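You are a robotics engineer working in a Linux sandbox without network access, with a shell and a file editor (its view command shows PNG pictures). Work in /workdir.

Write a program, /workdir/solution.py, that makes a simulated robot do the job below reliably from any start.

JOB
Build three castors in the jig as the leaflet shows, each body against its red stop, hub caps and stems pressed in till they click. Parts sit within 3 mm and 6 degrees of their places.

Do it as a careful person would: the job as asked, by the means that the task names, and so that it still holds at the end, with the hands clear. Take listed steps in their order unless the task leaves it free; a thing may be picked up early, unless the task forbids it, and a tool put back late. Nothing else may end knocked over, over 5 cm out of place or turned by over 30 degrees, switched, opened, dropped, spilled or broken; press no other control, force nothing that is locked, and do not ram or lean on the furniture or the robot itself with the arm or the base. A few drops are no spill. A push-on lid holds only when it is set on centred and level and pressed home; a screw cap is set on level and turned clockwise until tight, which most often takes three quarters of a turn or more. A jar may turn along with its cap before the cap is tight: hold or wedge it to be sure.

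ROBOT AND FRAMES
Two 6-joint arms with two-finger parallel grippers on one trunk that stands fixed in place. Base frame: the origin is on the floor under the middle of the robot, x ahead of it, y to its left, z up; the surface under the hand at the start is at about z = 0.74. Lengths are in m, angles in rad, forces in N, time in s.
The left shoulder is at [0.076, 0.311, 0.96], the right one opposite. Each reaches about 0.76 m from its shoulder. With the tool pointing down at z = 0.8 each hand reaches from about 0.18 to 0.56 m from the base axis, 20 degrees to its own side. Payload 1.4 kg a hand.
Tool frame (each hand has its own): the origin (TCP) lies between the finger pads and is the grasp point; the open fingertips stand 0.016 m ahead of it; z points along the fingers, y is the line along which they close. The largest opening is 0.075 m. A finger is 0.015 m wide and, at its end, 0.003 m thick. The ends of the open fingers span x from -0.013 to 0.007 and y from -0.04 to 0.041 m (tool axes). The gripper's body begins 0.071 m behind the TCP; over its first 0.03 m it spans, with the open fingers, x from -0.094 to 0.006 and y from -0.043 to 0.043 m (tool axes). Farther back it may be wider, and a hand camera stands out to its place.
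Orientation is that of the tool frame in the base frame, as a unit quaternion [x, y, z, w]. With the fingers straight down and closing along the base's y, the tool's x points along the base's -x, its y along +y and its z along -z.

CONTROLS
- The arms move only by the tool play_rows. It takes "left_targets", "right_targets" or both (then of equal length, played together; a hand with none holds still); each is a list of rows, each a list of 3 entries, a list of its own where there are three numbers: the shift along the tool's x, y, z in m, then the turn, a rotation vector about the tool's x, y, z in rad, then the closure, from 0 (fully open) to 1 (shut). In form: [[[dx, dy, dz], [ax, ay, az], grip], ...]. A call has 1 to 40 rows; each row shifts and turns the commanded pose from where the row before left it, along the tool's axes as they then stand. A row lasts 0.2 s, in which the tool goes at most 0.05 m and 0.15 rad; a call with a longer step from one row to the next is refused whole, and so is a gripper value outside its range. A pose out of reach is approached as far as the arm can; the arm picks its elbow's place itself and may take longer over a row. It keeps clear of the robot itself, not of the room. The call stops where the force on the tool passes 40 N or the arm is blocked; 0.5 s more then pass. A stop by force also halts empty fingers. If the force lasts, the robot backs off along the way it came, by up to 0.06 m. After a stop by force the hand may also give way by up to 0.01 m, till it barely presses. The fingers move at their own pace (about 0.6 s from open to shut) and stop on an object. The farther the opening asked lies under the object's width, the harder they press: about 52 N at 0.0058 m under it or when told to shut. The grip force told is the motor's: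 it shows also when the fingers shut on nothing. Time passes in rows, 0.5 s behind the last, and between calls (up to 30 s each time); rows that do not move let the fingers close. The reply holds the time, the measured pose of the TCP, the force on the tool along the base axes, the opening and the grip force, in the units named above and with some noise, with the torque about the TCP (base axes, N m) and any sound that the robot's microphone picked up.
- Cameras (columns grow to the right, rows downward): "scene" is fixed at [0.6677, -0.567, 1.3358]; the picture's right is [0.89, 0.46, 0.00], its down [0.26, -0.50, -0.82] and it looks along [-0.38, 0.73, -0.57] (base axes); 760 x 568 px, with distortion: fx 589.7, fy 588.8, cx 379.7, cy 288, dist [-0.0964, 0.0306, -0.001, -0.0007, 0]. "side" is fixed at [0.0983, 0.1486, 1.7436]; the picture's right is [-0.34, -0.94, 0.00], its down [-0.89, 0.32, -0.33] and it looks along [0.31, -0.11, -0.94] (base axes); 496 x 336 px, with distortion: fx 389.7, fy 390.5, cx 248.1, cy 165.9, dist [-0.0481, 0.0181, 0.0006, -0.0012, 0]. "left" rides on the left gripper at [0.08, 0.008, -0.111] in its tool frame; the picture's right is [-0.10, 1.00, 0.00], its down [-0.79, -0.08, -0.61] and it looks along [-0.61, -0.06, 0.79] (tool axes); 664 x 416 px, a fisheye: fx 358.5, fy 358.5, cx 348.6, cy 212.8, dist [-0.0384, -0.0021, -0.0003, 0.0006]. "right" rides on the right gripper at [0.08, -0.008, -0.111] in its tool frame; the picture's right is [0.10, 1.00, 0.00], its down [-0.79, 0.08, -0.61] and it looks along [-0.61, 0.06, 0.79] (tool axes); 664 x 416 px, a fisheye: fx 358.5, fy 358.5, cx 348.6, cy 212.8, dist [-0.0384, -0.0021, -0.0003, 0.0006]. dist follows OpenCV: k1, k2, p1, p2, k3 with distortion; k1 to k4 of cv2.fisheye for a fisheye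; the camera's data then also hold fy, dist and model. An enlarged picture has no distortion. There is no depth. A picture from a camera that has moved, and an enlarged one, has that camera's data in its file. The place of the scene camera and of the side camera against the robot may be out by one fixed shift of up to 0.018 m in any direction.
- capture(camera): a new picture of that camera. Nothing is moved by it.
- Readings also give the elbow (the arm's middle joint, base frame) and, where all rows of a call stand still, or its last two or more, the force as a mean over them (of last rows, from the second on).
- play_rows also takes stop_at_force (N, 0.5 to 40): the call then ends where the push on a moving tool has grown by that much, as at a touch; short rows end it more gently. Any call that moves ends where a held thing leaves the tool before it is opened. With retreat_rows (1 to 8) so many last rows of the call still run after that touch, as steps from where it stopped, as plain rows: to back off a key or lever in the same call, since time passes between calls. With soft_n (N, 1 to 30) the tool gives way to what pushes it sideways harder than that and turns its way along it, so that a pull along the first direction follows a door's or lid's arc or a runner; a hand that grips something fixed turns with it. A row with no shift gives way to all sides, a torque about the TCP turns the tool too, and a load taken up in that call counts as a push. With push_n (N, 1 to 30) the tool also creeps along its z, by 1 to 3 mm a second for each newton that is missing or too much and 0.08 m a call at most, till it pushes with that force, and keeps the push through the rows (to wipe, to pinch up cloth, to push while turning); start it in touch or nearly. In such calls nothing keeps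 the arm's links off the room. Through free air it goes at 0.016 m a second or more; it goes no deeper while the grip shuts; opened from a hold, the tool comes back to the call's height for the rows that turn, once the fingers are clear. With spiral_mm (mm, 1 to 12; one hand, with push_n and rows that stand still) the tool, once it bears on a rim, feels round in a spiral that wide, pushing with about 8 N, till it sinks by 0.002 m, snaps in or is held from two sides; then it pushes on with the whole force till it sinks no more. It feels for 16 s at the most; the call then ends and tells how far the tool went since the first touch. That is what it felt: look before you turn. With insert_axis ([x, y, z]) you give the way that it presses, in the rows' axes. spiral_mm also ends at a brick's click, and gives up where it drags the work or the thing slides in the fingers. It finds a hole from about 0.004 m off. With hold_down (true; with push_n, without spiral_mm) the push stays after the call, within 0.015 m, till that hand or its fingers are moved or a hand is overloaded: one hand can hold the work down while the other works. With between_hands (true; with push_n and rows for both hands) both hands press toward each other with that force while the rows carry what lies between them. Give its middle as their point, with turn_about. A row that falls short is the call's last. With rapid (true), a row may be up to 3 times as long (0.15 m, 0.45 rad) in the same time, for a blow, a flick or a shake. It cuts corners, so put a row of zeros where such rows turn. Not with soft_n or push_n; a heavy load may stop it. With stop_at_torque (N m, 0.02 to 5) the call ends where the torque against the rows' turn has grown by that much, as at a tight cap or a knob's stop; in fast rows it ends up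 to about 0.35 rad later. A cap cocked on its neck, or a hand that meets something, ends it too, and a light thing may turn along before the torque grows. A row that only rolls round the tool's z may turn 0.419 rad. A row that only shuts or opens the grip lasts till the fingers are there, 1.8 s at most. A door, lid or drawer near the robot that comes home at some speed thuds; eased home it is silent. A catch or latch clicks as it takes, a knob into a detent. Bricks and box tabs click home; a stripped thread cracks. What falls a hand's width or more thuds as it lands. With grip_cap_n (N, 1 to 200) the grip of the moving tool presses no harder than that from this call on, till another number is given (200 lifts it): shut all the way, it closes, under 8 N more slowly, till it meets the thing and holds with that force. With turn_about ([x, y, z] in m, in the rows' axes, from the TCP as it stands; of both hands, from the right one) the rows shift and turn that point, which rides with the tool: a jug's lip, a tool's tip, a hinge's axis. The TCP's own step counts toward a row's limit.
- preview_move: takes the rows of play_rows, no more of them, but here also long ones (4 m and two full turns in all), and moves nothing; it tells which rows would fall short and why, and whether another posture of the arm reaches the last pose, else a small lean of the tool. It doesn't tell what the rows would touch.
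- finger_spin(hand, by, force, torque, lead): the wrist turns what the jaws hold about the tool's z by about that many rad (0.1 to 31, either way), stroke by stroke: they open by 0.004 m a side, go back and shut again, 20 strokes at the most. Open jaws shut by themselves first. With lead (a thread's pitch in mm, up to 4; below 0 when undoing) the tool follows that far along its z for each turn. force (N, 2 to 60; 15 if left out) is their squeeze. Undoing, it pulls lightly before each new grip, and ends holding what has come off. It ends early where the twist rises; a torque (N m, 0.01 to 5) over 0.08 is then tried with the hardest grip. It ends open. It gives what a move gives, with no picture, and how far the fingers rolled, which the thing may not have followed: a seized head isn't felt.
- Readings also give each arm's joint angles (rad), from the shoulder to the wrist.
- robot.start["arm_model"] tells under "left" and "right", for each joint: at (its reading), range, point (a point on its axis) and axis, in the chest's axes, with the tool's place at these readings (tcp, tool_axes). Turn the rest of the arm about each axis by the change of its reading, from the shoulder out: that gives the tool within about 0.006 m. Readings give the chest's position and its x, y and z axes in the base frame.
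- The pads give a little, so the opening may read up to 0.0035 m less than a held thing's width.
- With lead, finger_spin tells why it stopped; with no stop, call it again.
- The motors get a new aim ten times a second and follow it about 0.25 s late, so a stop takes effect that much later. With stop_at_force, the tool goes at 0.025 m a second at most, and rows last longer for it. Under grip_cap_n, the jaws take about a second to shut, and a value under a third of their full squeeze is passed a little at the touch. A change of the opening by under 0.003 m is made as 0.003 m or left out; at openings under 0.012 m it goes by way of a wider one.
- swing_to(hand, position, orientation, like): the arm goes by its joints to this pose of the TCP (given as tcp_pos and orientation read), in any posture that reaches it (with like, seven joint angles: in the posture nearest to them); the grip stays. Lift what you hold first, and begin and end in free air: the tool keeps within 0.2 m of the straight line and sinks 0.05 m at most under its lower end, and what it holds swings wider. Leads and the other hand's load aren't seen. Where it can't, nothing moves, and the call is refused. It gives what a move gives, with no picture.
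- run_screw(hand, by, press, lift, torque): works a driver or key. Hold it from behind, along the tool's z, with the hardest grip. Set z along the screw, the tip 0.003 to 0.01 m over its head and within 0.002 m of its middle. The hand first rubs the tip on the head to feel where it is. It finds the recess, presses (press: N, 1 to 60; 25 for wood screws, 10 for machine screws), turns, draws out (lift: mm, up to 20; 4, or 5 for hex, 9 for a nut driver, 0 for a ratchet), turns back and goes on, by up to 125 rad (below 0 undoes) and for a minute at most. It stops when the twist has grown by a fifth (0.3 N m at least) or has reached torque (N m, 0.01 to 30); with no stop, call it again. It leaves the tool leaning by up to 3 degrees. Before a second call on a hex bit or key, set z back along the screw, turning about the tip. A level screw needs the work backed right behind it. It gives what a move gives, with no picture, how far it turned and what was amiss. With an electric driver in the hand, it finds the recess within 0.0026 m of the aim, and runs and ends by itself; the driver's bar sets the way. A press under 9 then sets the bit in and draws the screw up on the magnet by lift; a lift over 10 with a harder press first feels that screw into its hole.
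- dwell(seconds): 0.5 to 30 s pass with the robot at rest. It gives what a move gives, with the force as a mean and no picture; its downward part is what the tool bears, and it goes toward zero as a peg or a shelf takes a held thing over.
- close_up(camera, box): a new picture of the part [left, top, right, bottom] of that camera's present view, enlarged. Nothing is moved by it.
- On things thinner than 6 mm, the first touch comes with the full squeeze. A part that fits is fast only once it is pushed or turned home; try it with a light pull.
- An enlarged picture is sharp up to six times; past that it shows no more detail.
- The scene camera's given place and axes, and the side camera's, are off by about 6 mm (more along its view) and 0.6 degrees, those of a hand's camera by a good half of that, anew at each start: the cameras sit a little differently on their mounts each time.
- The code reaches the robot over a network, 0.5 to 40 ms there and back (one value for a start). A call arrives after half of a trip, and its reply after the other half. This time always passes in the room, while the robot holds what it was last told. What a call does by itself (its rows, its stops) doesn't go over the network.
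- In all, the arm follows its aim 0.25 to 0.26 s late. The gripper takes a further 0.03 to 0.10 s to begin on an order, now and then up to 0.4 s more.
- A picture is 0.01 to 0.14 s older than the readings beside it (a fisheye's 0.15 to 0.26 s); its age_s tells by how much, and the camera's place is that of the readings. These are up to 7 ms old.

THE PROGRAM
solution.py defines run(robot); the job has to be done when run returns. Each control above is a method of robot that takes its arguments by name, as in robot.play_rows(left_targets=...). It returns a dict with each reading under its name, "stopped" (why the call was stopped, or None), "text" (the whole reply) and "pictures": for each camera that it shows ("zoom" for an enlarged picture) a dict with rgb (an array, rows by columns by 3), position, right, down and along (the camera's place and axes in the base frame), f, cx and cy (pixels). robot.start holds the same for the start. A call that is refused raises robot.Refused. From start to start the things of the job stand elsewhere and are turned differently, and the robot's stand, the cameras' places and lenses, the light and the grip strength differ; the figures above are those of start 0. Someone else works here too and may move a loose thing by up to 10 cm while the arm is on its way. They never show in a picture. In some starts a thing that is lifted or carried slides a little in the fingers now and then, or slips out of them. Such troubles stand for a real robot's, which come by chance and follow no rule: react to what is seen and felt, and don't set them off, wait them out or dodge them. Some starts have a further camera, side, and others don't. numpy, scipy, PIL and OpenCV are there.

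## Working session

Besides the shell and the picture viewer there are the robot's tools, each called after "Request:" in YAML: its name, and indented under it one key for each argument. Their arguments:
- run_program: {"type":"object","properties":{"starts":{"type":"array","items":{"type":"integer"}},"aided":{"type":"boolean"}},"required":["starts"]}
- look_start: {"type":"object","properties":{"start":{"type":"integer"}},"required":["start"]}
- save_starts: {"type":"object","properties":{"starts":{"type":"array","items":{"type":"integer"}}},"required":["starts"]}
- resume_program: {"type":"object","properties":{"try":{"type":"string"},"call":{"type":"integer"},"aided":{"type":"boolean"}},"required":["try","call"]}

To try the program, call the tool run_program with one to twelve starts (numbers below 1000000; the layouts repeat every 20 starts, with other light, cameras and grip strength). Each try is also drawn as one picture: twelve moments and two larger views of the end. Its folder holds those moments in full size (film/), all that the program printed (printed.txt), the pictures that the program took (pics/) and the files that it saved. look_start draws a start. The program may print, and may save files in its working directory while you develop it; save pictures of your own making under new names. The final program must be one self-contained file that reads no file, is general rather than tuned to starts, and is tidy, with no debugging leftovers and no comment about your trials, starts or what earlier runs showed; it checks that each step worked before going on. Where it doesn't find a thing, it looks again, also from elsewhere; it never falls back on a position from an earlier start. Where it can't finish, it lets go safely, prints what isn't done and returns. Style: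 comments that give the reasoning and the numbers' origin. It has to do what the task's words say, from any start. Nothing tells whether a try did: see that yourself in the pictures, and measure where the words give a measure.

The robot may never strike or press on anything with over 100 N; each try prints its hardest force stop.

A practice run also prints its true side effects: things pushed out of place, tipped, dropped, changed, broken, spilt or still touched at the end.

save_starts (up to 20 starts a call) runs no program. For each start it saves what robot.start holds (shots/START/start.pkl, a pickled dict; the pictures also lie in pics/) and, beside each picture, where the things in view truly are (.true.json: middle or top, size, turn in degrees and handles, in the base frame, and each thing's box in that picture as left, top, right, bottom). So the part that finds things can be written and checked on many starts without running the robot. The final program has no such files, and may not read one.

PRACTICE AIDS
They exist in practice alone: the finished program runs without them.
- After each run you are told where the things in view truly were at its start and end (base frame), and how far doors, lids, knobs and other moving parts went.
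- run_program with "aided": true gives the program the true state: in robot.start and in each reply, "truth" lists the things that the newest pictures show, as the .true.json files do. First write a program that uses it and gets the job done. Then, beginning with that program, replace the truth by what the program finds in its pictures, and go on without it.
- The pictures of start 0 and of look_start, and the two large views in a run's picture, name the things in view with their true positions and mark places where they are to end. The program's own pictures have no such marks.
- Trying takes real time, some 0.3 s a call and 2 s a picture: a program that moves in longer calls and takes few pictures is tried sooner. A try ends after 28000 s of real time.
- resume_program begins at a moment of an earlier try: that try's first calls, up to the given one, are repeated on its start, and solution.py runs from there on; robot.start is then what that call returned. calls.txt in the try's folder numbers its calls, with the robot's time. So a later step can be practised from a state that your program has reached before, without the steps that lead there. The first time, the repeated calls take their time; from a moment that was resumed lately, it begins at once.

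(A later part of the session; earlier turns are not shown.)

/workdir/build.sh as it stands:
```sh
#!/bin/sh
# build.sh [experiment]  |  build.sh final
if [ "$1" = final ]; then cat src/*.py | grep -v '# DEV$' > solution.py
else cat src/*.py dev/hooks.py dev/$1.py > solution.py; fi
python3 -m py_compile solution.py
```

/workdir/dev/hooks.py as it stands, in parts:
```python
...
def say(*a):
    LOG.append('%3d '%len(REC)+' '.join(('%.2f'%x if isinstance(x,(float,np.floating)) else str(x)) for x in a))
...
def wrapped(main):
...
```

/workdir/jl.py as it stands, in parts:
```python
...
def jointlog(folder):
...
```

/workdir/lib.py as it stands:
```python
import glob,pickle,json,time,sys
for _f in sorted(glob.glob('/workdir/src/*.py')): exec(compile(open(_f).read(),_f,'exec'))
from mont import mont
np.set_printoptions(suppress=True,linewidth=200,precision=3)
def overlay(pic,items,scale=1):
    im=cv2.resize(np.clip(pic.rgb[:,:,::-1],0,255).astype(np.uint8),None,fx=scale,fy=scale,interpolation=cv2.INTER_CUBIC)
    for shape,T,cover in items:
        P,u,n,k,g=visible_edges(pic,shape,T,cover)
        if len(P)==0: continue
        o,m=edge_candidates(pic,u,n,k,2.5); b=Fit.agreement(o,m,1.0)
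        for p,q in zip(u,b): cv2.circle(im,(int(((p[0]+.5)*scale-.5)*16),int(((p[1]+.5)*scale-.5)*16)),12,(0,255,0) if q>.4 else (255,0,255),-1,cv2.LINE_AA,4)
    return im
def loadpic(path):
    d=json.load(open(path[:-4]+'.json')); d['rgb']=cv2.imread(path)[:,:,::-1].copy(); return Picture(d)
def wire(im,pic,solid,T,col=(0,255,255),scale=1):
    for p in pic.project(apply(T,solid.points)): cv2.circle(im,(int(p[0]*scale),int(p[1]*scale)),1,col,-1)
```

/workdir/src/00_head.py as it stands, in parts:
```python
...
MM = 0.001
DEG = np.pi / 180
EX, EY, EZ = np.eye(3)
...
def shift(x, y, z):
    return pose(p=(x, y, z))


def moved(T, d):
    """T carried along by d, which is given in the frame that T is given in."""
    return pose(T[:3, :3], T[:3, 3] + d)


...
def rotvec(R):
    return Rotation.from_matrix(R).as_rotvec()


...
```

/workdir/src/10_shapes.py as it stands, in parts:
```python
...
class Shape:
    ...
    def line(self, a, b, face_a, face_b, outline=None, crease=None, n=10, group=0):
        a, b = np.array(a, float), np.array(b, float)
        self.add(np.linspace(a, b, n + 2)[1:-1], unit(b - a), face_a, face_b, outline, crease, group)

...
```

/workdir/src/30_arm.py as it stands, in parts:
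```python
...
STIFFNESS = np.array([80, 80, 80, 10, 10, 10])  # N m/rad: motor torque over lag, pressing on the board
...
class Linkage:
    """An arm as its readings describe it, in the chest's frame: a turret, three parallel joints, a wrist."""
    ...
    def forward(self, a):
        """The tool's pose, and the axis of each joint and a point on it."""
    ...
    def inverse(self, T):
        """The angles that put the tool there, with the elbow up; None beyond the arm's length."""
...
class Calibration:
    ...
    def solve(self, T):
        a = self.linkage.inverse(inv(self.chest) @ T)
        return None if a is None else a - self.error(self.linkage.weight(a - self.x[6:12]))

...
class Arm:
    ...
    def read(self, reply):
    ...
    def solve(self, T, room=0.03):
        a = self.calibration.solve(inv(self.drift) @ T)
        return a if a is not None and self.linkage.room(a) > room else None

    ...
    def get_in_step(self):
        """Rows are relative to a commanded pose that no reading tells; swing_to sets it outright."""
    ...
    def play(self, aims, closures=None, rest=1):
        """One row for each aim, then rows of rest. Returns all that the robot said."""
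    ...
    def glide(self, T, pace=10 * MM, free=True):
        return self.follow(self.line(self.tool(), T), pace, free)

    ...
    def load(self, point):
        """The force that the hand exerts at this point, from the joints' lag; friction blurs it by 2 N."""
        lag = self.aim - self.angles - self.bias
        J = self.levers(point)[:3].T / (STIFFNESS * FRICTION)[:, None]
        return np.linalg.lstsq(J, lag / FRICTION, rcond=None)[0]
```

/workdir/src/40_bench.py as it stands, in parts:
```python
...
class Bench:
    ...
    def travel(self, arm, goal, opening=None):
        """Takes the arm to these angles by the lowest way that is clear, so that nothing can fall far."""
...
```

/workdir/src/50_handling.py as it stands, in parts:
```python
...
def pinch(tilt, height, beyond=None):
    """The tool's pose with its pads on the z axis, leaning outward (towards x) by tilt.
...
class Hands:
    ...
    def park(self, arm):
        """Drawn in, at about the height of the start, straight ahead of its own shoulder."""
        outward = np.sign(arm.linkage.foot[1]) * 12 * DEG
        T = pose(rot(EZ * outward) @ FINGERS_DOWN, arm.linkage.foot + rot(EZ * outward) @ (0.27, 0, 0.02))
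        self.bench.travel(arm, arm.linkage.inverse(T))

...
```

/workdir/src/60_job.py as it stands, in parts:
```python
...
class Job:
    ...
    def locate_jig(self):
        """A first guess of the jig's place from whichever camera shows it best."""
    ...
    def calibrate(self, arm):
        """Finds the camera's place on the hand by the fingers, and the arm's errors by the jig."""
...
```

View /workdir/tmp/p1.png

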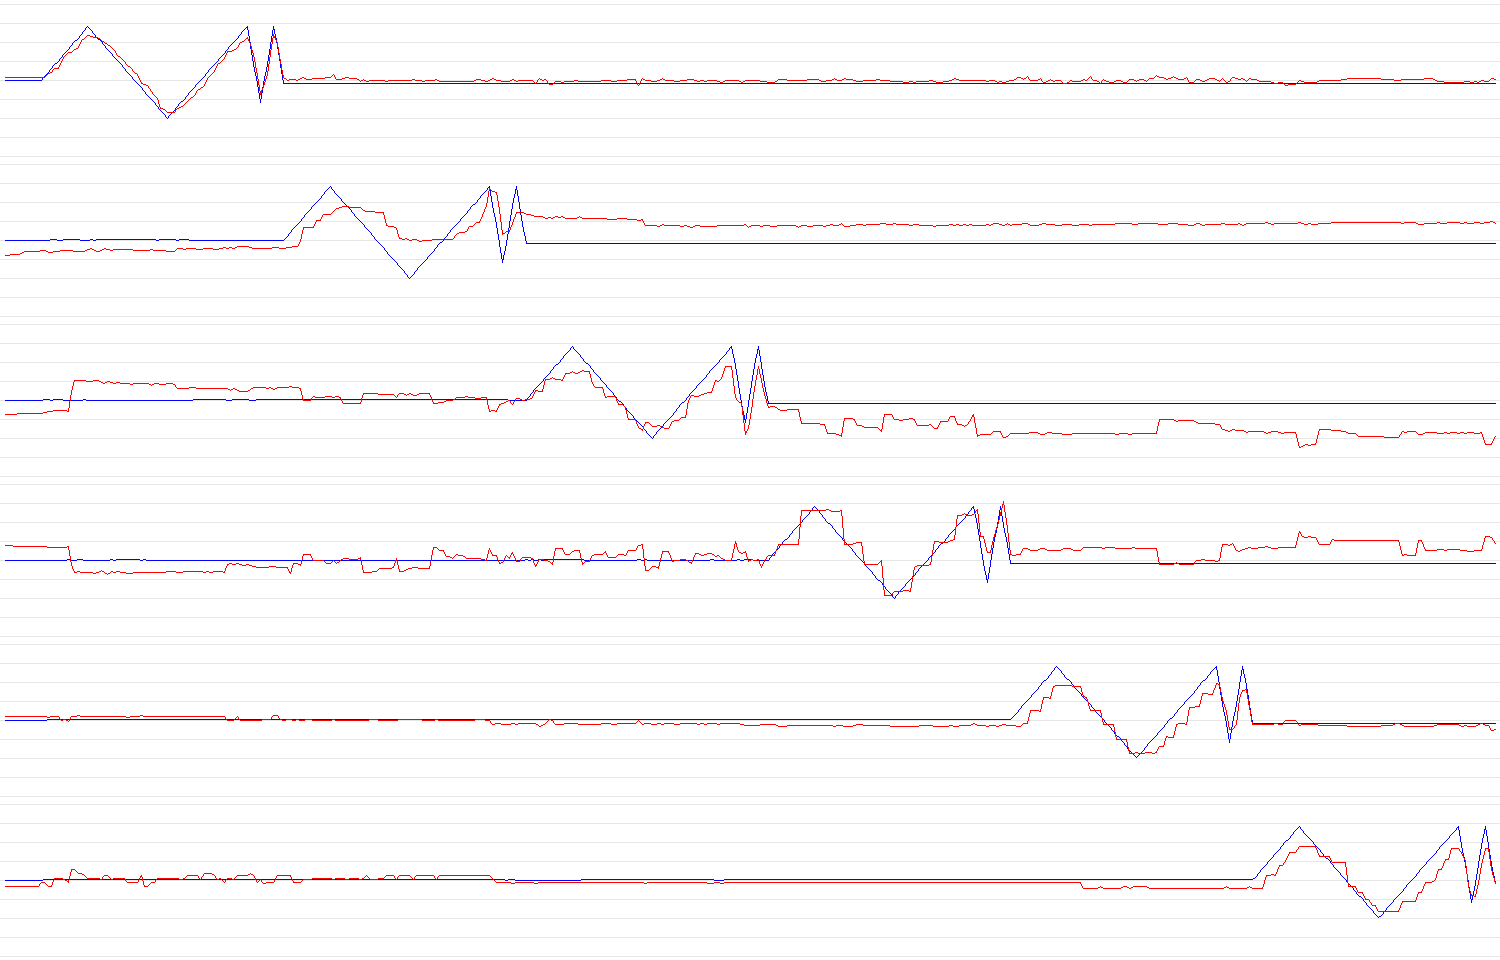

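```bash
cd /workdir && cat > p2.py <<'EOF'
exec(open('jl.py').read().split("if __name__")[0])
L=jointlog(sys.argv[1]); d=pickle.load(open(sys.argv[1]+'/rec.pkl','rb'))
K=Linkage(d['start']['arm_model']['left'])
np.set_printoptions(precision=1,formatter={'float':lambda x:'%5.1f'%x})
t=0
for o in L:
    if any(int(a)<=o['i']<=int(b) for a,b in zip(sys.argv[2::2],sys.argv[3::2])):
        A,B=K.forward(o['aim'])[0],K.forward(o['q'])[0]
        print(o['i'],'%.2f'%(o['t']-t),'lag',(o['aim']-o['q'])*1e3,'off',(B[:3,3]-A[:3,3])*1e3,rotvec(B[:3,:3]@A[:3,:3].T)*1e3,'F',np.array(o['reply']['left_force']),o['reply']['left_joint angles'][1:5])
    t=o['t']
EOF
python3 p2.py runs/010_start0 24 34 236 262;  python3 -c "
import pickle;d=pickle.load(open('runs/010_start0/rec.pkl','rb'));print(d['rec'][29][1]);print(d['rec'][29][2]['text'])"
```

```text
24 0.90 lag [  2.2   6.0   5.5  -6.8  -1.7  -0.6] off [  0.1  -0.8   3.8] [ -0.2  -5.0  -1.2] F [  0.9  -0.5   1.1] [0.597, 0.0, 1.372, 0.929]
25 0.90 lag [  4.2   6.0   5.5  -6.8  -1.7  -0.6] off [ -0.2  -1.6   3.8] [ -0.2  -5.0  -3.2] F [  0.9  -0.3   0.9] [0.597, 0.0, 1.372, 0.929]
26 1.00 lag [  2.4   5.7   5.6  -6.5   0.0  -0.5] off [  0.0  -1.1   3.7] [ -1.8  -4.5  -1.9] F [ -0.1   0.2   0.0] [0.597, 0.0, 1.372, 0.929]
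27 0.90 lag [  1.5   5.8   5.5  -6.7  -0.3  -0.4] off [  0.1  -0.7   3.7] [ -1.4  -4.4  -1.0] F [ -0.7   0.0   0.7] [0.597, 0.0, 1.372, 0.929]
28 0.90 lag [  1.7   5.3   5.9  -7.2   0.6   1.4] off [ -0.0  -0.8   3.7] [ -1.5  -3.7  -3.2] F [ -1.4   0.0   1.3] [0.599, 0.0, 1.372, 0.929]
29 0.90 lag [  3.3   5.4  -4.6   2.5  -1.6  -5.6] off [ -0.7  -1.2   1.1] [ -1.0  -3.6   2.5] F [  1.1   0.4  -0.2] [0.597, 0.0, 1.382, 0.92]
30 0.90 lag [  4.2   6.1 -10.2   6.4  -2.0  -5.5] off [ -1.4  -1.3  -0.1] [ -0.2  -2.7   1.7] F [  1.5  -0.5   1.3] [0.597, 0.0, 1.388, 0.916]
31 0.90 lag [  4.8   6.0 -10.4   6.3  -2.2  -3.5] off [ -1.6  -1.4  -0.2] [  0.5  -2.4  -1.0] F [  0.6   0.1   0.0] [0.597, 0.0, 1.388, 0.916]
32 0.90 lag [  3.1   5.8 -10.0   6.8  -2.1  -3.5] off [ -1.1  -0.8  -0.2] [  0.2  -3.0   0.8] F [ -2.5  -0.2  -0.2] [0.597, 0.0, 1.388, 0.916]
33 1.00 lag [  4.0   5.8 -10.1   6.7  -1.7  -2.6] off [ -1.3  -1.2  -0.2] [  0.1  -2.8  -1.1] F [ -1.2  -0.1   0.6] [0.597, 0.0, 1.388, 0.916]
34 0.90 lag [  4.6   4.7  -9.7   6.6  -1.8  -0.6] off [ -1.4  -1.4  -0.5] [  1.0  -2.1  -3.7] F [  0.1  -0.1   0.5] [0.599, 0.0, 1.388, 0.916]
236 1.20 lag [ -1.7  -9.4  10.6  -0.1   3.0   1.5] off [  2.3  -0.5  -1.1] [ -2.8  -0.0  -0.4] F [  1.9  -1.1   1.6] [0.611, 0.0, 1.395, 0.922]
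237 1.10 lag [ -1.3  -9.3   7.6   3.9   2.2   1.5] off [  2.4  -0.6  -1.8] [ -2.4  -1.3  -0.6] F [  1.3  -0.3   1.3] [0.611, 0.0, 1.388, 0.918]
238 1.10 lag [ -1.3  -9.5   5.1   0.5   2.2   1.4] off [  0.9  -0.1  -2.6] [ -0.3   4.4  -0.6] F [  1.2  -0.8   0.4] [0.611, 0.0, 1.381, 0.922]
239 1.10 lag [ -0.6  -9.7   1.9  -2.5   2.4   1.4] off [ -0.7   0.2  -3.5] [  1.7  10.4  -1.3] F [ -1.1   0.5   0.8] [0.611, 0.0, 1.374, 0.925]
240 0.90 lag [ -0.7  -9.0   1.4  -0.3   2.4   1.4] off [ -0.3   0.1  -3.3] [  0.9   8.2  -1.2] F [  0.9   0.0   0.3] [0.609, 0.0, 1.374, 0.925]
241 0.90 lag [ -0.7  -9.0   1.4   1.7   2.4   1.4] off [  0.1  -0.1  -3.3] [  0.2   6.3  -1.2] F [  0.6  -0.2   0.2] [0.609, 0.0, 1.374, 0.925]
242 0.90 lag [ -2.5  -9.6   3.2  -2.3   3.5   1.4] off [ -0.1   0.6  -3.2] [  0.2   9.3   0.3] F [ -1.9  -0.2  -0.9] [0.611, 0.0, 1.372, 0.93]
243 1.00 lag [ -2.3  -9.4   3.3  -0.3   3.5   1.4] off [  0.3   0.4  -3.0] [ -0.6   7.3   0.1] F [ -1.1   0.4  -0.7] [0.611, 0.0, 1.372, 0.93]
244 0.90 lag [ -2.4  -9.5   3.4   1.9   3.5   1.4] off [  0.9   0.2  -3.0] [ -1.4   5.1   0.2] F [ -1.6  -0.1  -0.3] [0.611, 0.0, 1.372, 0.93]
245 0.90 lag [ -1.5  -9.4   3.3   3.6   3.1   1.5] off [  1.1  -0.2  -3.0] [ -1.6   3.4  -0.7] F [ -1.2   0.1  -0.9] [0.611, 0.0, 1.372, 0.93]
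246 0.90 lag [ -1.5  -9.4   3.3   5.6   3.1   1.5] off [  1.6  -0.4  -2.9] [ -2.3   1.5  -0.7] F [ -0.1  -0.4   0.3] [0.611, 0.0, 1.372, 0.93]
247 0.90 lag [ -1.5  -9.4   3.3   7.6   3.1   1.5] off [  2.1  -0.6  -2.9] [ -3.0  -0.4  -0.7] F [  0.1  -0.1  -1.2] [0.611, 0.0, 1.372, 0.93]
248 0.90 lag [ -1.5  -8.5   2.8   9.8   3.1   1.5] off [  2.5  -0.7  -2.6] [ -3.9  -2.8  -0.7] F [  1.1  -0.7   0.1] [0.609, 0.0, 1.372, 0.93]
249 1.00 lag [ -1.9  -9.5  10.4  -6.2   3.0   1.5] off [  0.9   0.1  -1.2] [ -0.5   6.0  -0.3] F [ -2.6   0.8  -0.7] [0.611, 0.0, 1.365, 0.948]
250 0.90 lag [ -1.9  -9.5  10.5  -4.1   2.9   1.5] off [  1.4  -0.1  -1.2] [ -1.3   3.9  -0.2] F [ -2.6   0.8  -0.3] [0.611, 0.0, 1.365, 0.948]
251 0.90 lag [ -2.1  -9.3  10.5  -2.2   2.9   1.6] off [  1.9  -0.2  -1.1] [ -1.9   1.9  -0.0] F [ -1.9   0.9   0.6] [0.611, 0.0, 1.365, 0.948]
252 0.90 lag [ -2.1  -9.3  10.5  -0.2   2.9   1.6] off [  2.3  -0.3  -1.1] [ -2.6   0.0  -0.0] F [ -1.3   0.9  -0.4] [0.611, 0.0, 1.365, 0.948]
253 0.90 lag [ -2.2  -9.4  10.6   2.0   2.8   1.6] off [  2.9  -0.5  -1.0] [ -3.4  -2.1   0.0] F [ -1.3   0.5  -0.4] [0.611, 0.0, 1.365, 0.948]
254 0.90 lag [ -2.2  -9.4  10.6  -0.0   2.8   1.6] off [  2.4  -0.3  -1.1] [ -2.7  -0.2   0.0] F [ -1.0   0.1  -0.2] [0.611, 0.0, 1.365, 0.948]
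255 1.00 lag [ -1.4  -9.4  10.7  -1.9   3.1   1.5] off [  1.9  -0.5  -1.1] [ -2.3   1.6  -0.7] F [ -2.9   1.3  -0.1] [0.611, 0.0, 1.365, 0.948]
256 0.90 lag [ -1.4  -9.2  10.7  -4.0   3.1   1.5] off [  1.4  -0.4  -1.0] [ -1.7   3.4  -0.7] F [ -3.0   0.9  -1.1] [0.611, 0.0, 1.365, 0.948]
257 0.90 lag [ -1.5  -9.9  15.7  -6.6   3.1   1.5] off [  2.1  -0.6  -0.0] [ -2.2   1.7  -0.6] F [ -2.6   1.0  -0.1] [0.611, 0.0, 1.36, 0.949]
258 0.90 lag [ -1.7  -9.9  15.8  -7.5   3.0   1.5] off [  1.9  -0.4  -0.0] [ -1.8   2.6  -0.4] F [ -1.9   0.6   0.1] [0.611, 0.0, 1.36, 0.948]
259 0.90 lag [ -2.9  -9.8  15.9  -9.5   3.3   1.4] off [  1.7   0.2   0.0] [ -1.5   4.3   0.8] F [ -0.4   0.7   0.9] [0.611, 0.0, 1.36, 0.948]
260 0.90 lag [ -1.6  -9.9  16.0 -11.3   3.1   1.5] off [  1.1  -0.2  -0.0] [ -0.6   5.9  -0.5] F [ -3.6   1.1  -0.8] [0.611, 0.0, 1.36, 0.948]
261 0.90 lag [ -1.6 -10.5  17.1 -13.9   3.0   1.5] off [  0.8  -0.0  -0.0] [  0.1   7.8  -0.5] F [ -2.5   1.0  -0.3] [0.611, 0.0, 1.358, 0.948]
262 0.90 lag [ -2.8  -9.3   7.5   1.8   3.4   1.4] off [  2.1  -0.0  -1.8] [ -2.8   1.0   0.6] F [  0.1  -0.4  -0.1] [0.611, 0.0, 1.368, 0.93]
{'left_targets': [[[-0.00034263359806074867, 0.0007999623045367998, 5.478773448425178e-05], [-0.000482717331702353, -7.392392947429632e-05, -0.001939463645012474], 0.6], [[0.0, 0.0, 0.0], [0.0, 0.0, 0.0], 0.6]], 'grip_cap_n': 200}
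time_s: 56.6
left_tcp_pos: [0.468, 0.1488, 0.8911]
left_orientation: [-0.031, 0.992, -0.015, 0.123]
left_force: [1.5, -0.5, 1.3]
left_ft_torque: [-0.01, 0.05, 0.02]
left_opening: 0.0304
left_finger_force: 0.2
left_joint angles: [0.34, 0.597, 0.0, 1.388, 0.916, 1.632, 0.396]
left_elbow: [0.219, 0.2442, 1.178]
right_tcp_pos: [0.3229, -0.3576, 0.9794]
right_orientation: [0.102, 0.995, -0.004, 0.001]
right_force: [0.5, 0.2, 0.0]
right_ft_torque: [-0.05, 0.03, 0.0]
right_opening: 0.075
right_finger_force: 0.1
right_joint angles: [-0.211, 0.152, 0.0, 1.663, 1.323, 1.578, -0.005]
right_elbow: [0.119, -0.3131, 1.2211]
left joints allow a turn about the tool's z of: [2.443, -1.571]
chest position: [-0.0001, -0.0001, 0.96]
chest axes: [[1.0, 0.0, 0.0], [0.0, 1.0, 0.0], [0.0, 0.0, 1.0]]
```

```bash
cd /workdir && cat > p3.py <<'EOF'
exec(open('jl.py').read().split("if __name__")[0])
L=[o for o in jointlog(sys.argv[1]) if o['i']>=int(sys.argv[2])]
aim=np.array([o['aim'] for o in L]); q=np.array([o['q'] for o in L]); i=np.array([o['i'] for o in L]); tau=np.array([o['tau'] for o in L])
lag=(aim-q)*1e3; F=-tau/STIFFNESS*1e3
X=np.c_[lag,np.ones(len(lag))]
for j in range(6):
    c=np.linalg.lstsq(X,F[:,j],rcond=None)[0]; print(j,c,'res',np.std(F[:,j]-X@c),'sd',F[:,j].std(),lag[:,j].std())
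W,H=1500,160
im=np.full((H*6,W,3),255,np.uint8)
for j in range(6):
    x=((i-i[0])*(W-10)/(i[-1]-i[0])).astype(int)+5
    f=lambda v:(j*H+H/2-v*3).astype(int)
    for g in range(-20,21,10): cv2.line(im,(0,int(f(np.array(g)))),(W,int(f(np.array(g)))),(230,230,230) if g else (150,150,150))
    sm=np.convolve(F[:,j],np.ones(3)/3,'same')
    cv2.polylines(im,[np.c_[x,f(lag[:,j])].astype(np.int32)],False,(255,0,0)); cv2.polylines(im,[np.c_[x,f(sm)].astype(np.int32)],False,(0,0,255))
cv2.imwrite('tmp/p1.png',im)
EOF
python3 p3.py runs/010_start0 9
```

```text
0 [ 0.116  0.014  0.022 -0.041  0.037 -0.063 -0.226] res 2.7722971906606304 sd 2.798762158344079 1.7405279897296102
1 [ 0.12   0.087  0.267  0.3   -0.127 -0.048 -0.579] res 4.1758709120483815 sd 4.284647314186548 7.823892881953934
2 [ 0.362 -0.277  0.266  0.572 -0.336 -0.107 -1.907] res 6.831295338676126 sd 7.335830741216873 8.626203108895101
3 [  2.26   -2.638   0.824   3.146  -2.043  -0.563 -12.758] res 37.157281872545546 sd 42.326653770960355 5.886285429735943
4 [ 0.557  0.028  0.084 -0.11   0.35  -0.253 -1.233] res 8.670369183786189 sd 8.825240709458996 2.979296567187467
5 [-0.481  0.167 -0.085 -0.116 -0.089  0.324  1.19 ] res 4.048985869152671 sd 4.390145663735696 3.3686648161637787
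```

View /workdir/tmp/p1.png

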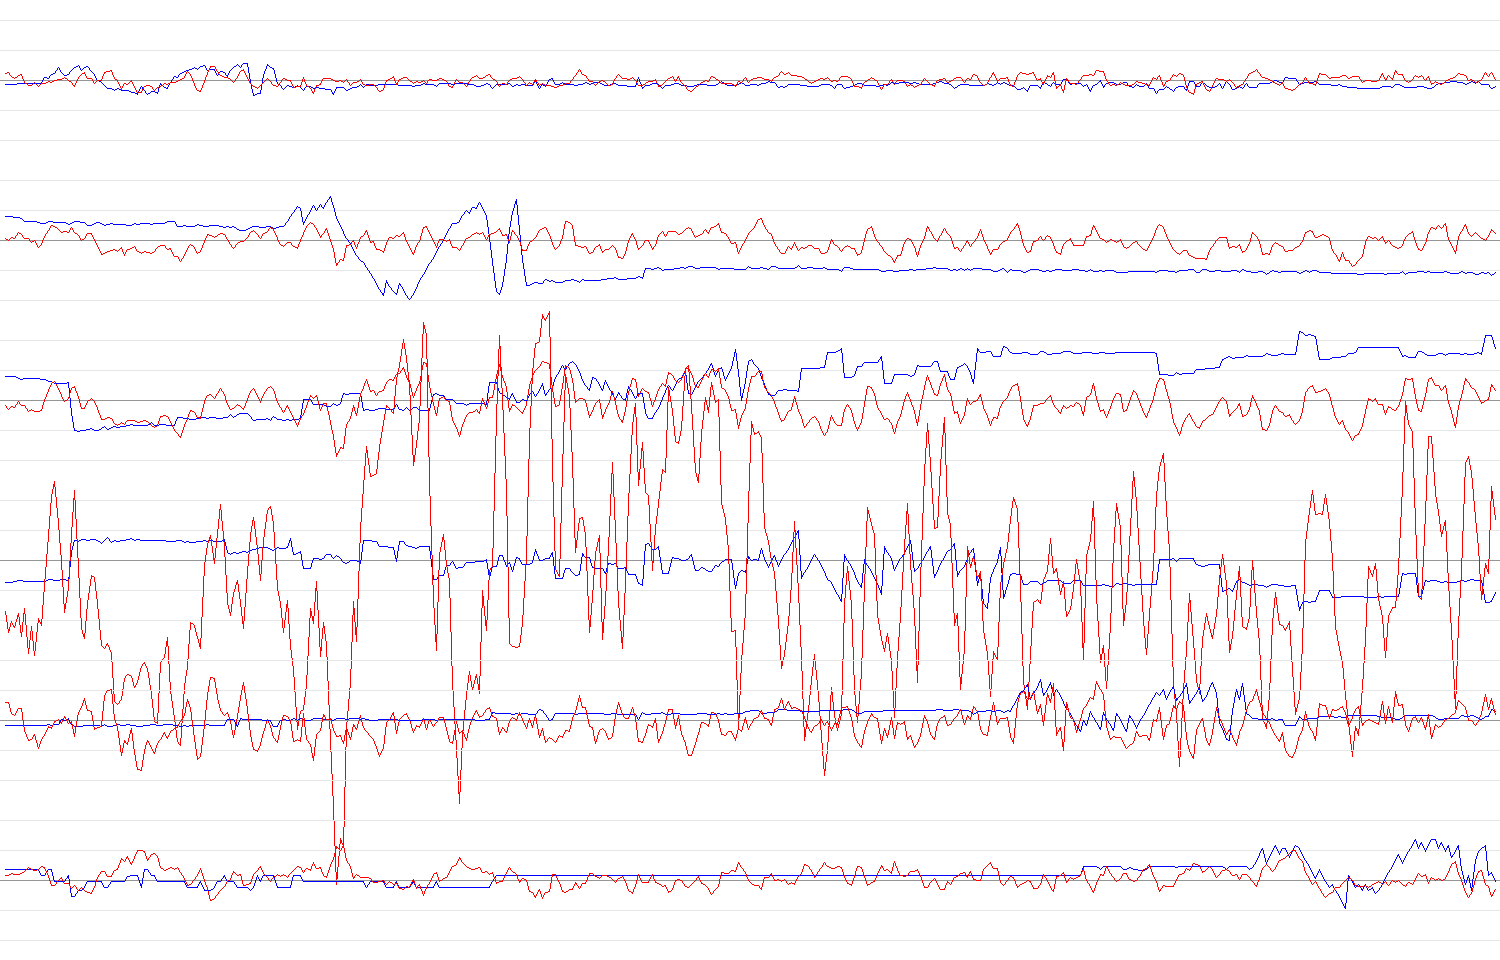

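```bash
cd /workdir && cat > p4.py <<'EOF'
exec(open('jl.py').read().split("if __name__")[0])
L=[o for o in jointlog(sys.argv[1]) if o['i']>=int(sys.argv[2])]; d=pickle.load(open(sys.argv[1]+'/rec.pkl','rb'))
K=Linkage(d['start']['arm_model']['left']); i=np.array([o['i'] for o in L])
A0=K.forward(L[0]['aim'])[0]
g=lambda A,B:np.r_[(B[:3,3]-A[:3,3])*1e3,rotvec(B[:3,:3]@A[:3,:3].T)*1e3]
off=np.array([g(K.forward(o['aim'])[0],K.forward(o['q'])[0]) for o in L]); cmd=np.array([g(A0,K.forward(o['aim'])[0]) for o in L])
W,H=1500,160
im=np.full((H*6,W,3),255,np.uint8)
for j in range(6):
    x=((i-i[0])*(W-10)/(i[-1]-i[0])).astype(int)+5; k=10 if j<3 else 4
    f=lambda v:(j*H+H/2-np.clip(v*k,-79,79)).astype(int)
    for gg in (range(-6,7,2) if j<3 else range(-15,16,5)): cv2.line(im,(0,int(f(np.array(gg)))),(W,int(f(np.array(gg)))),(230,230,230) if gg else (150,150,150))
    cv2.polylines(im,[np.c_[x,f(cmd[:,j]/2)].astype(np.int32)],False,(255,180,180)); cv2.polylines(im,[np.c_[x,f(off[:,j])].astype(np.int32)],False,(0,0,255))
cv2.imwrite('tmp/p1.png',im)
EOF
python3 p4.py runs/010_start0 9; python3 p2.py runs/010_start0 385 458 | cut -c1-150 | awk 'NR%2==0'
```

```text
386 0.90 lag [ -2.4 -10.8  14.6  -8.2   0.5   6.3] off [  1.7   0.7  -0.7] [  2.6   4.0  -3.9] F [  0.1  -0.2   0.9] [0.611, 0.0, 1.361, 0.929]
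388 0.90 lag [ -1.1 -10.7  14.4  -8.4   0.2  10.4] off [  1.4   0.4  -0.8] [  4.0   4.1  -9.1] F [ -2.0   0.7  -0.1] [0.611, 0.0, 1.361, 0.929]
390 0.90 lag [ -1.0 -10.7  15.3  -8.5   0.2   7.4] off [  1.6   0.2  -0.6] [  3.0   3.6  -6.2] F [ -2.3   0.3  -0.4] [0.611, 0.0, 1.36, 0.929]
392 0.90 lag [ -0.2 -10.5  14.8  -8.2  -0.2  11.5] off [  1.4   0.1  -0.6] [  4.4   3.2 -10.9] F [  0.4   0.7   0.0] [0.611, 0.0, 1.361, 0.929]
394 0.90 lag [ -0.9 -10.6  15.4  -8.6   0.3  10.4] off [  1.6   0.2  -0.5] [  3.6   3.3  -9.3] F [ -1.5   1.1  -0.7] [0.611, 0.0, 1.36, 0.929]
396 0.90 lag [  0.3 -10.5  15.3  -8.7  -2.0   7.5] off [  1.5  -0.0  -0.5] [  5.0   2.8  -7.1] F [ -0.9   1.2  -1.0] [0.611, 0.0, 1.36, 0.929]
398 0.90 lag [  0.5 -10.6  15.3  -8.6  -1.9  11.5] off [  1.5   0.1  -0.5] [  5.9   2.6 -11.2] F [ -1.5   1.2   0.1] [0.611, 0.0, 1.36, 0.929]
400 0.90 lag [ -1.2 -10.9  22.6 -14.3   0.2   8.5] off [  2.2   0.0   1.2] [  2.8   2.3  -7.1] F [ -0.6   0.2  -0.1] [0.613, 0.0, 1.353, 0.934]
402 0.90 lag [ -0.9 -10.7  21.9 -14.2   0.3   4.4] off [  2.0  -0.2   1.1] [  1.8   2.8  -3.5] F [  1.0  -0.9   1.2] [0.613, 0.0, 1.354, 0.934]
404 0.90 lag [ -0.6 -10.2  21.3 -13.9   0.4   0.4] off [  1.9  -0.5   1.2] [  0.7   2.8   0.1] F [  1.2  -0.2   0.0] [0.611, 0.0, 1.354, 0.934]
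406 0.90 lag [ -1.6 -10.9  13.6 -10.1   1.0   1.5] off [  0.8   0.3  -1.1] [  2.0   7.2  -0.1] F [  0.2  -1.4   0.2] [0.611, 0.0, 1.361, 0.93]
408 0.90 lag [ -1.6 -10.9  13.6 -10.1   1.0  -2.5] off [  0.8   0.1  -1.1] [  1.0   7.3   3.7] F [  1.0  -0.6   0.0] [0.611, 0.0, 1.361, 0.93]
410 0.90 lag [ -1.8 -11.3  14.2 -12.5   1.0  -3.4] off [  0.5   0.3  -1.1] [  1.6   9.4   4.9] F [ -0.4   0.2  -1.6] [0.613, 0.0, 1.361, 0.932]
412 0.90 lag [ -2.1 -11.3  14.5 -12.2   0.9  -7.4] off [  0.6   0.3  -1.0] [  0.5   9.0   9.1] F [ -1.5   0.0  -1.5] [0.613, 0.0, 1.361, 0.932]
414 0.90 lag [ -2.6 -11.2  15.6 -12.2   1.5   1.4] off [  1.0   0.6  -0.7] [  1.8   7.8   0.8] F [ -2.8   1.0  -1.9] [0.613, 0.0, 1.36, 0.932]
416 0.90 lag [ -2.6 -11.3  15.7 -12.0   1.4  -2.6] off [  1.1   0.5  -0.7] [  0.7   7.7   4.8] F [ -2.4   0.1  -0.6] [0.613, 0.0, 1.36, 0.932]
418 1.00 lag [ -2.8 -11.4  17.4 -12.3   1.4  -3.5] off [  1.5   0.4  -0.3] [  0.1   6.4   5.9] F [ -2.8   1.0  -0.6] [0.613, 0.0, 1.358, 0.932]
420 0.90 lag [ -2.9 -11.2  17.4 -12.4   1.3  -3.5] off [  1.5   0.4  -0.2] [  0.0   6.3   6.0] F [ -0.1  -0.4   0.7] [0.613, 0.0, 1.358, 0.932]
422 0.90 lag [ -2.8 -11.2  17.4 -12.3   1.4  -4.5] off [  1.5   0.3  -0.2] [ -0.2   6.3   6.9] F [ -0.6   0.8  -0.4] [0.613, 0.0, 1.358, 0.932]
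424 1.00 lag [ -2.1 -11.3  17.3 -12.4   0.9  -1.4] off [  1.4   0.3  -0.3] [  1.1   6.2   3.3] F [ -1.4   0.3  -0.2] [0.613, 0.0, 1.358, 0.932]
426 0.90 lag [ -2.0 -11.2  17.6 -12.2   0.9   2.6] off [  1.5   0.4  -0.2] [  1.8   5.7  -0.7] F [ -0.7   1.2  -0.3] [0.613, 0.0, 1.358, 0.932]
428 0.90 lag [ -1.5 -11.2  17.6 -12.1   0.1   6.5] off [  1.5   0.5  -0.2] [  3.5   5.2  -4.8] F [ -1.2   0.5  -0.6] [0.613, 0.0, 1.358, 0.932]
430 0.90 lag [ -2.1 -10.6  14.5  -4.4   0.9   5.5] off [  2.5   0.1  -0.6] [  0.7   0.5  -3.5] F [  1.7  -0.9  -0.4] [0.611, 0.0, 1.361, 0.925]
432 1.00 lag [ -2.4 -11.0  14.3  -4.4   1.5   9.4] off [  2.4   0.4  -0.8] [  1.3   1.2  -7.0] F [  2.4  -0.5   0.3] [0.611, 0.0, 1.361, 0.925]
434 0.90 lag [ -2.4 -11.0  14.3  -4.4   1.5  13.4] off [  2.4   0.6  -0.8] [  2.3   1.0 -10.9] F [  1.5  -1.3   0.1] [0.611, 0.0, 1.361, 0.925]
436 0.90 lag [ -2.2 -10.4  16.0 -12.2   1.6  12.4] off [  1.1   0.9  -0.3] [  3.9   6.3 -10.1] F [ -1.6   1.2  -0.8] [0.613, 0.0, 1.36, 0.932]
438 1.00 lag [ -2.7 -10.6  14.9  -7.0   1.4  11.4] off [  2.0   0.8  -0.6] [  2.5   2.7  -8.7] F [  2.5  -0.1   0.0] [0.611, 0.0, 1.36, 0.927]
440 0.90 lag [ -1.7 -10.8  14.9  -6.9   1.0  13.5] off [  1.9   0.5  -0.7] [  3.4   2.6 -11.6] F [  1.4  -0.3   0.8] [0.611, 0.0, 1.36, 0.927]
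442 0.90 lag [ -1.0 -10.9  15.5  -7.5   0.3  12.5] off [  1.8   0.3  -0.6] [  3.8   2.5 -11.1] F [  0.4   0.0   1.6] [0.613, 0.0, 1.36, 0.927]
444 0.90 lag [ -0.7 -11.0  15.5  -7.4   0.4  11.4] off [  1.8   0.1  -0.6] [  3.4   2.4 -10.4] F [  0.4  -0.4   0.8] [0.613, 0.0, 1.36, 0.927]
446 0.90 lag [ -0.6 -11.1  15.4  -7.5   0.4   9.4] off [  1.7  -0.0  -0.7] [  3.0   2.9  -8.7] F [ -1.2   0.8  -0.3] [0.613, 0.0, 1.36, 0.927]
448 1.10 lag [ -0.8 -10.5  15.0  -6.9   1.3   3.4] off [  1.8  -0.4  -0.5] [  0.5   2.6  -2.8] F [  1.0  -1.1   1.6] [0.611, 0.0, 1.36, 0.927]
450 1.10 lag [ -1.3 -10.9  15.0  -6.7   1.2   1.5] off [  1.9  -0.3  -0.6] [  0.2   2.7  -0.4] F [  1.4  -1.0   0.1] [0.611, 0.0, 1.36, 0.927]
452 1.20 lag [ -1.1 -11.4  15.7  -7.0   1.3   6.5] off [  1.9  -0.2  -0.7] [  1.4   2.8  -5.5] F [  0.1   0.3   0.1] [0.613, 0.0, 1.36, 0.927]
454 1.10 lag [ -1.5 -10.9  15.0  -6.8   0.1  10.5] off [  2.0   0.4  -0.7] [  3.4   2.2  -8.7] F [  0.5  -0.3  -0.6] [0.611, 0.0, 1.36, 0.927]
456 1.10 lag [ -1.4 -11.0  21.6 -14.3   1.2   1.5] off [  1.9  -0.2   0.9] [  0.6   3.8  -0.4] F [  0.9  -1.6   0.6] [0.613, 0.0, 1.354, 0.934]
458 1.20 lag [ -2.3 -10.7  17.2 -10.9   2.8  -0.4] off [  1.6  -0.1  -0.1] [ -1.1   5.1   1.9] F [  1.1  -1.3   0.8] [0.613, 0.0, 1.358, 0.93]
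```

View /workdir/tmp/p1.png

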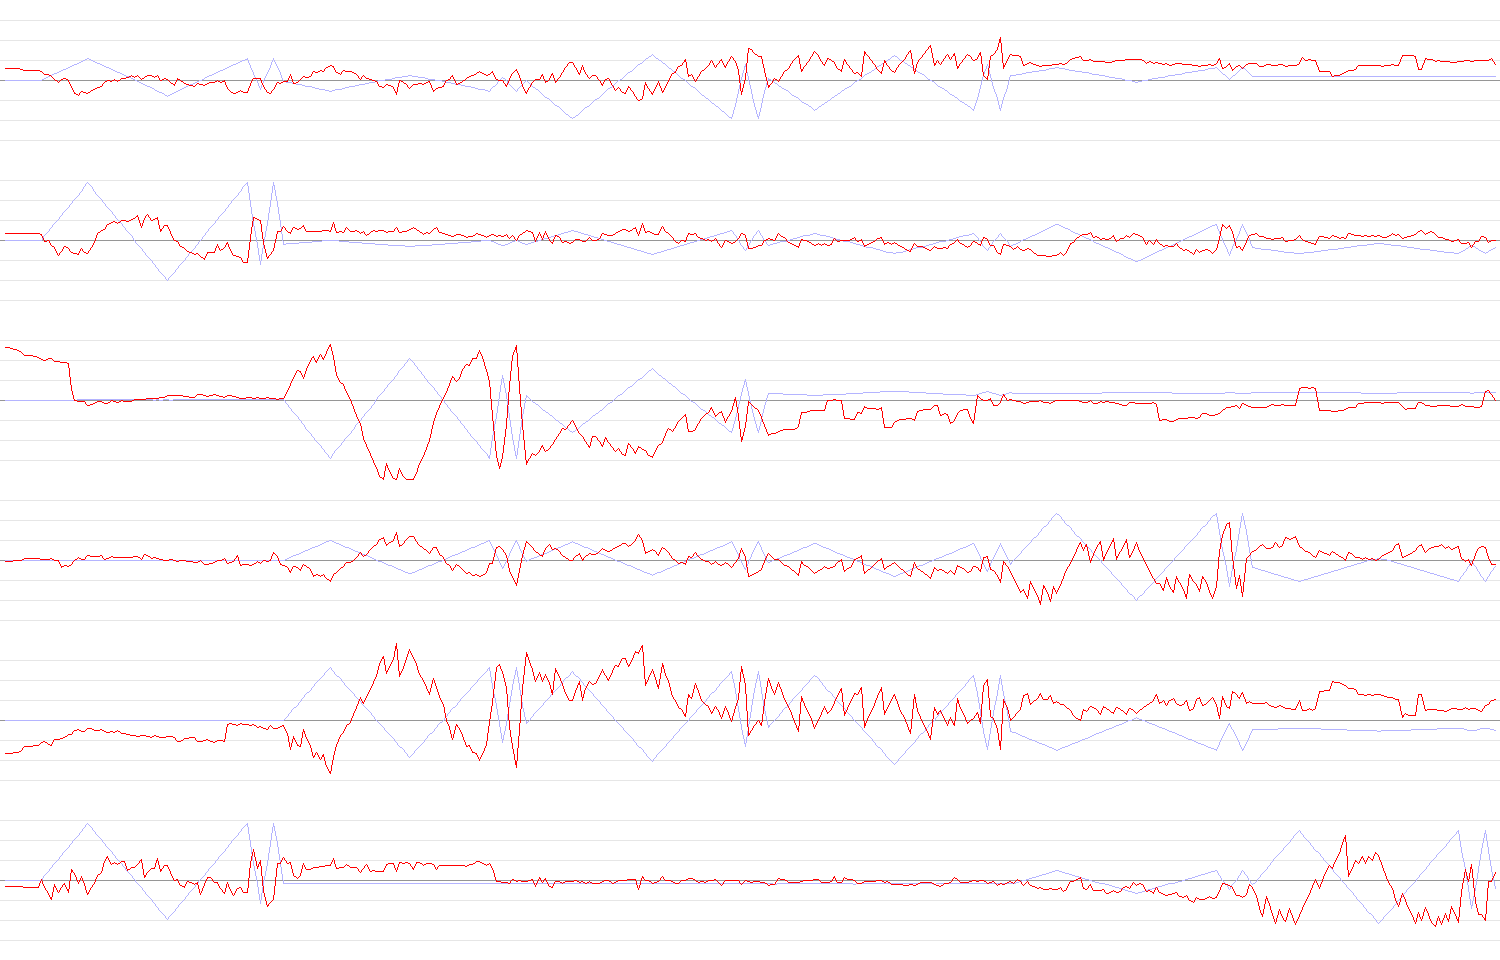

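```bash
cd /workdir && cat > dev/x3.py <<'EOF'
def rows(arm,steps,rest=1):
    """Cartesian steps of the commanded pose in the chest frame"""
    T=arm.linkage.forward(arm.aim)[0]; aims=[]
    for d in steps: T=moved(T,np.array(d)*MM); aims.append(arm.linkage.inverse(T))
    arm.play(aims,rest=rest)
def main(robot):
    job=Job(robot); job.locate_jig(); B=job.bench
    for a in job.arms: a.get_in_step()
    arm=job.arms[0]
    job.hands.park(job.arms[1]); job.calibrate(arm)
    T=shift(0,0,0.10)@pinch(15*DEG,0.03)
    B.travel(arm,arm.solve(moved(T,EZ*0.03)),0.03); arm.glide(T)
    say('MARK tiny')
    for k in range(24): rows(arm,[(0,1e-3*(-1)**k,0)])
    say('MARK rise'); rows(arm,[(0,0,5)]*6)
    for k in range(24): rows(arm,[(0,1e-3*(-1)**k,0)])
    say('MARK fall'); rows(arm,[(0,0,-5)]*6)
    for k in range(4): rows(arm,[(0,1e-3*(-1)**k,0) for k in range(38)])
    say('MARK 0.1'); rows(arm,[(0,0,5)]*6)
    for k in range(24): rows(arm,[(0,0.2*(-1)**k,0)])
    for n in (5,12,30):
        say('MARK cycles',n)
        for k in range(10): rows(arm,[(0,0,-24/n)]*n); rows(arm,[(0,0,24/5)]*5)
run=wrapped(main)
EOF
./build.sh x3
```

```text
(no output)
```

Request:
run_program:
  starts: [0]

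```text
start 0: the program ran to its end; ended at 290 s after 147 calls; force stops 0; side effects: none; picture: runs/011_start0/film.png
truly, at the start (base frame, m): castor axle middle [0.306, 0.005, 0.78], turned -144.0 degrees; castor wheel middle [0.35, 0.415, 0.757], turned -90.0 degrees; castor wheel middle [0.35, 0.335, 0.757], turned -90.0 degrees; castor body middle [0.36, -0.062, 0.758], turned -90.0 degrees; castor axle middle [0.307, -0.147, 0.78], turned -175.0 degrees; castor wheel middle [0.43, 0.415, 0.757], turned -90.0 degrees; castor wheel middle [0.43, 0.335, 0.757], turned -90.0 degrees; castor body middle [0.45, -0.062, 0.758], turned -90.0 degrees; castor axle middle [0.528, -0.153, 0.78], turned -54.0 degrees; castor wheel middle [0.51, 0.415, 0.757], turned -90.0 degrees; castor wheel middle [0.51, 0.335, 0.757], turned -90.0 degrees; castor body middle [0.54, -0.062, 0.758], turned -90.0 degrees; hub cap middle [0.6, 0.19, 0.755], turned -90.0 degrees; castor stem middle [0.592, 0.406, 0.766], turned -90.0 degrees; hub cap middle [0.6, 0.13, 0.755], turned -90.0 degrees; castor stem middle [0.592, 0.351, 0.766], turned -90.0 degrees
truly, at the end (base frame, m): castor axle middle [0.306, 0.005, 0.78], turned -144.0 degrees; castor wheel middle [0.35, 0.415, 0.757], turned -90.0 degrees; castor wheel middle [0.35, 0.335, 0.757], turned -90.0 degrees; castor body middle [0.36, -0.062, 0.758], turned -90.0 degrees; castor axle middle [0.307, -0.147, 0.78], turned -175.0 degrees; castor wheel middle [0.43, 0.415, 0.757], turned -90.0 degrees; castor wheel middle [0.43, 0.335, 0.757], turned -90.0 degrees; castor body middle [0.45, -0.062, 0.758], turned -90.0 degrees; castor axle middle [0.528, -0.153, 0.78], turned -54.0 degrees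; castor wheel middle [0.51, 0.415, 0.757], turned -90.0 degrees; castor wheel middle [0.51, 0.335, 0.757], turned -90.0 degrees; castor body middle [0.54, -0.062, 0.758], turned -90.0 degrees; hub cap middle [0.6, 0.19, 0.755], turned -90.0 degrees; castor stem middle [0.592, 0.406, 0.766], turned -90.0 degrees; hub cap middle [0.6, 0.13, 0.755], turned -90.0 degrees; castor stem middle [0.592, 0.351, 0.766], turned -90.0 degrees
```

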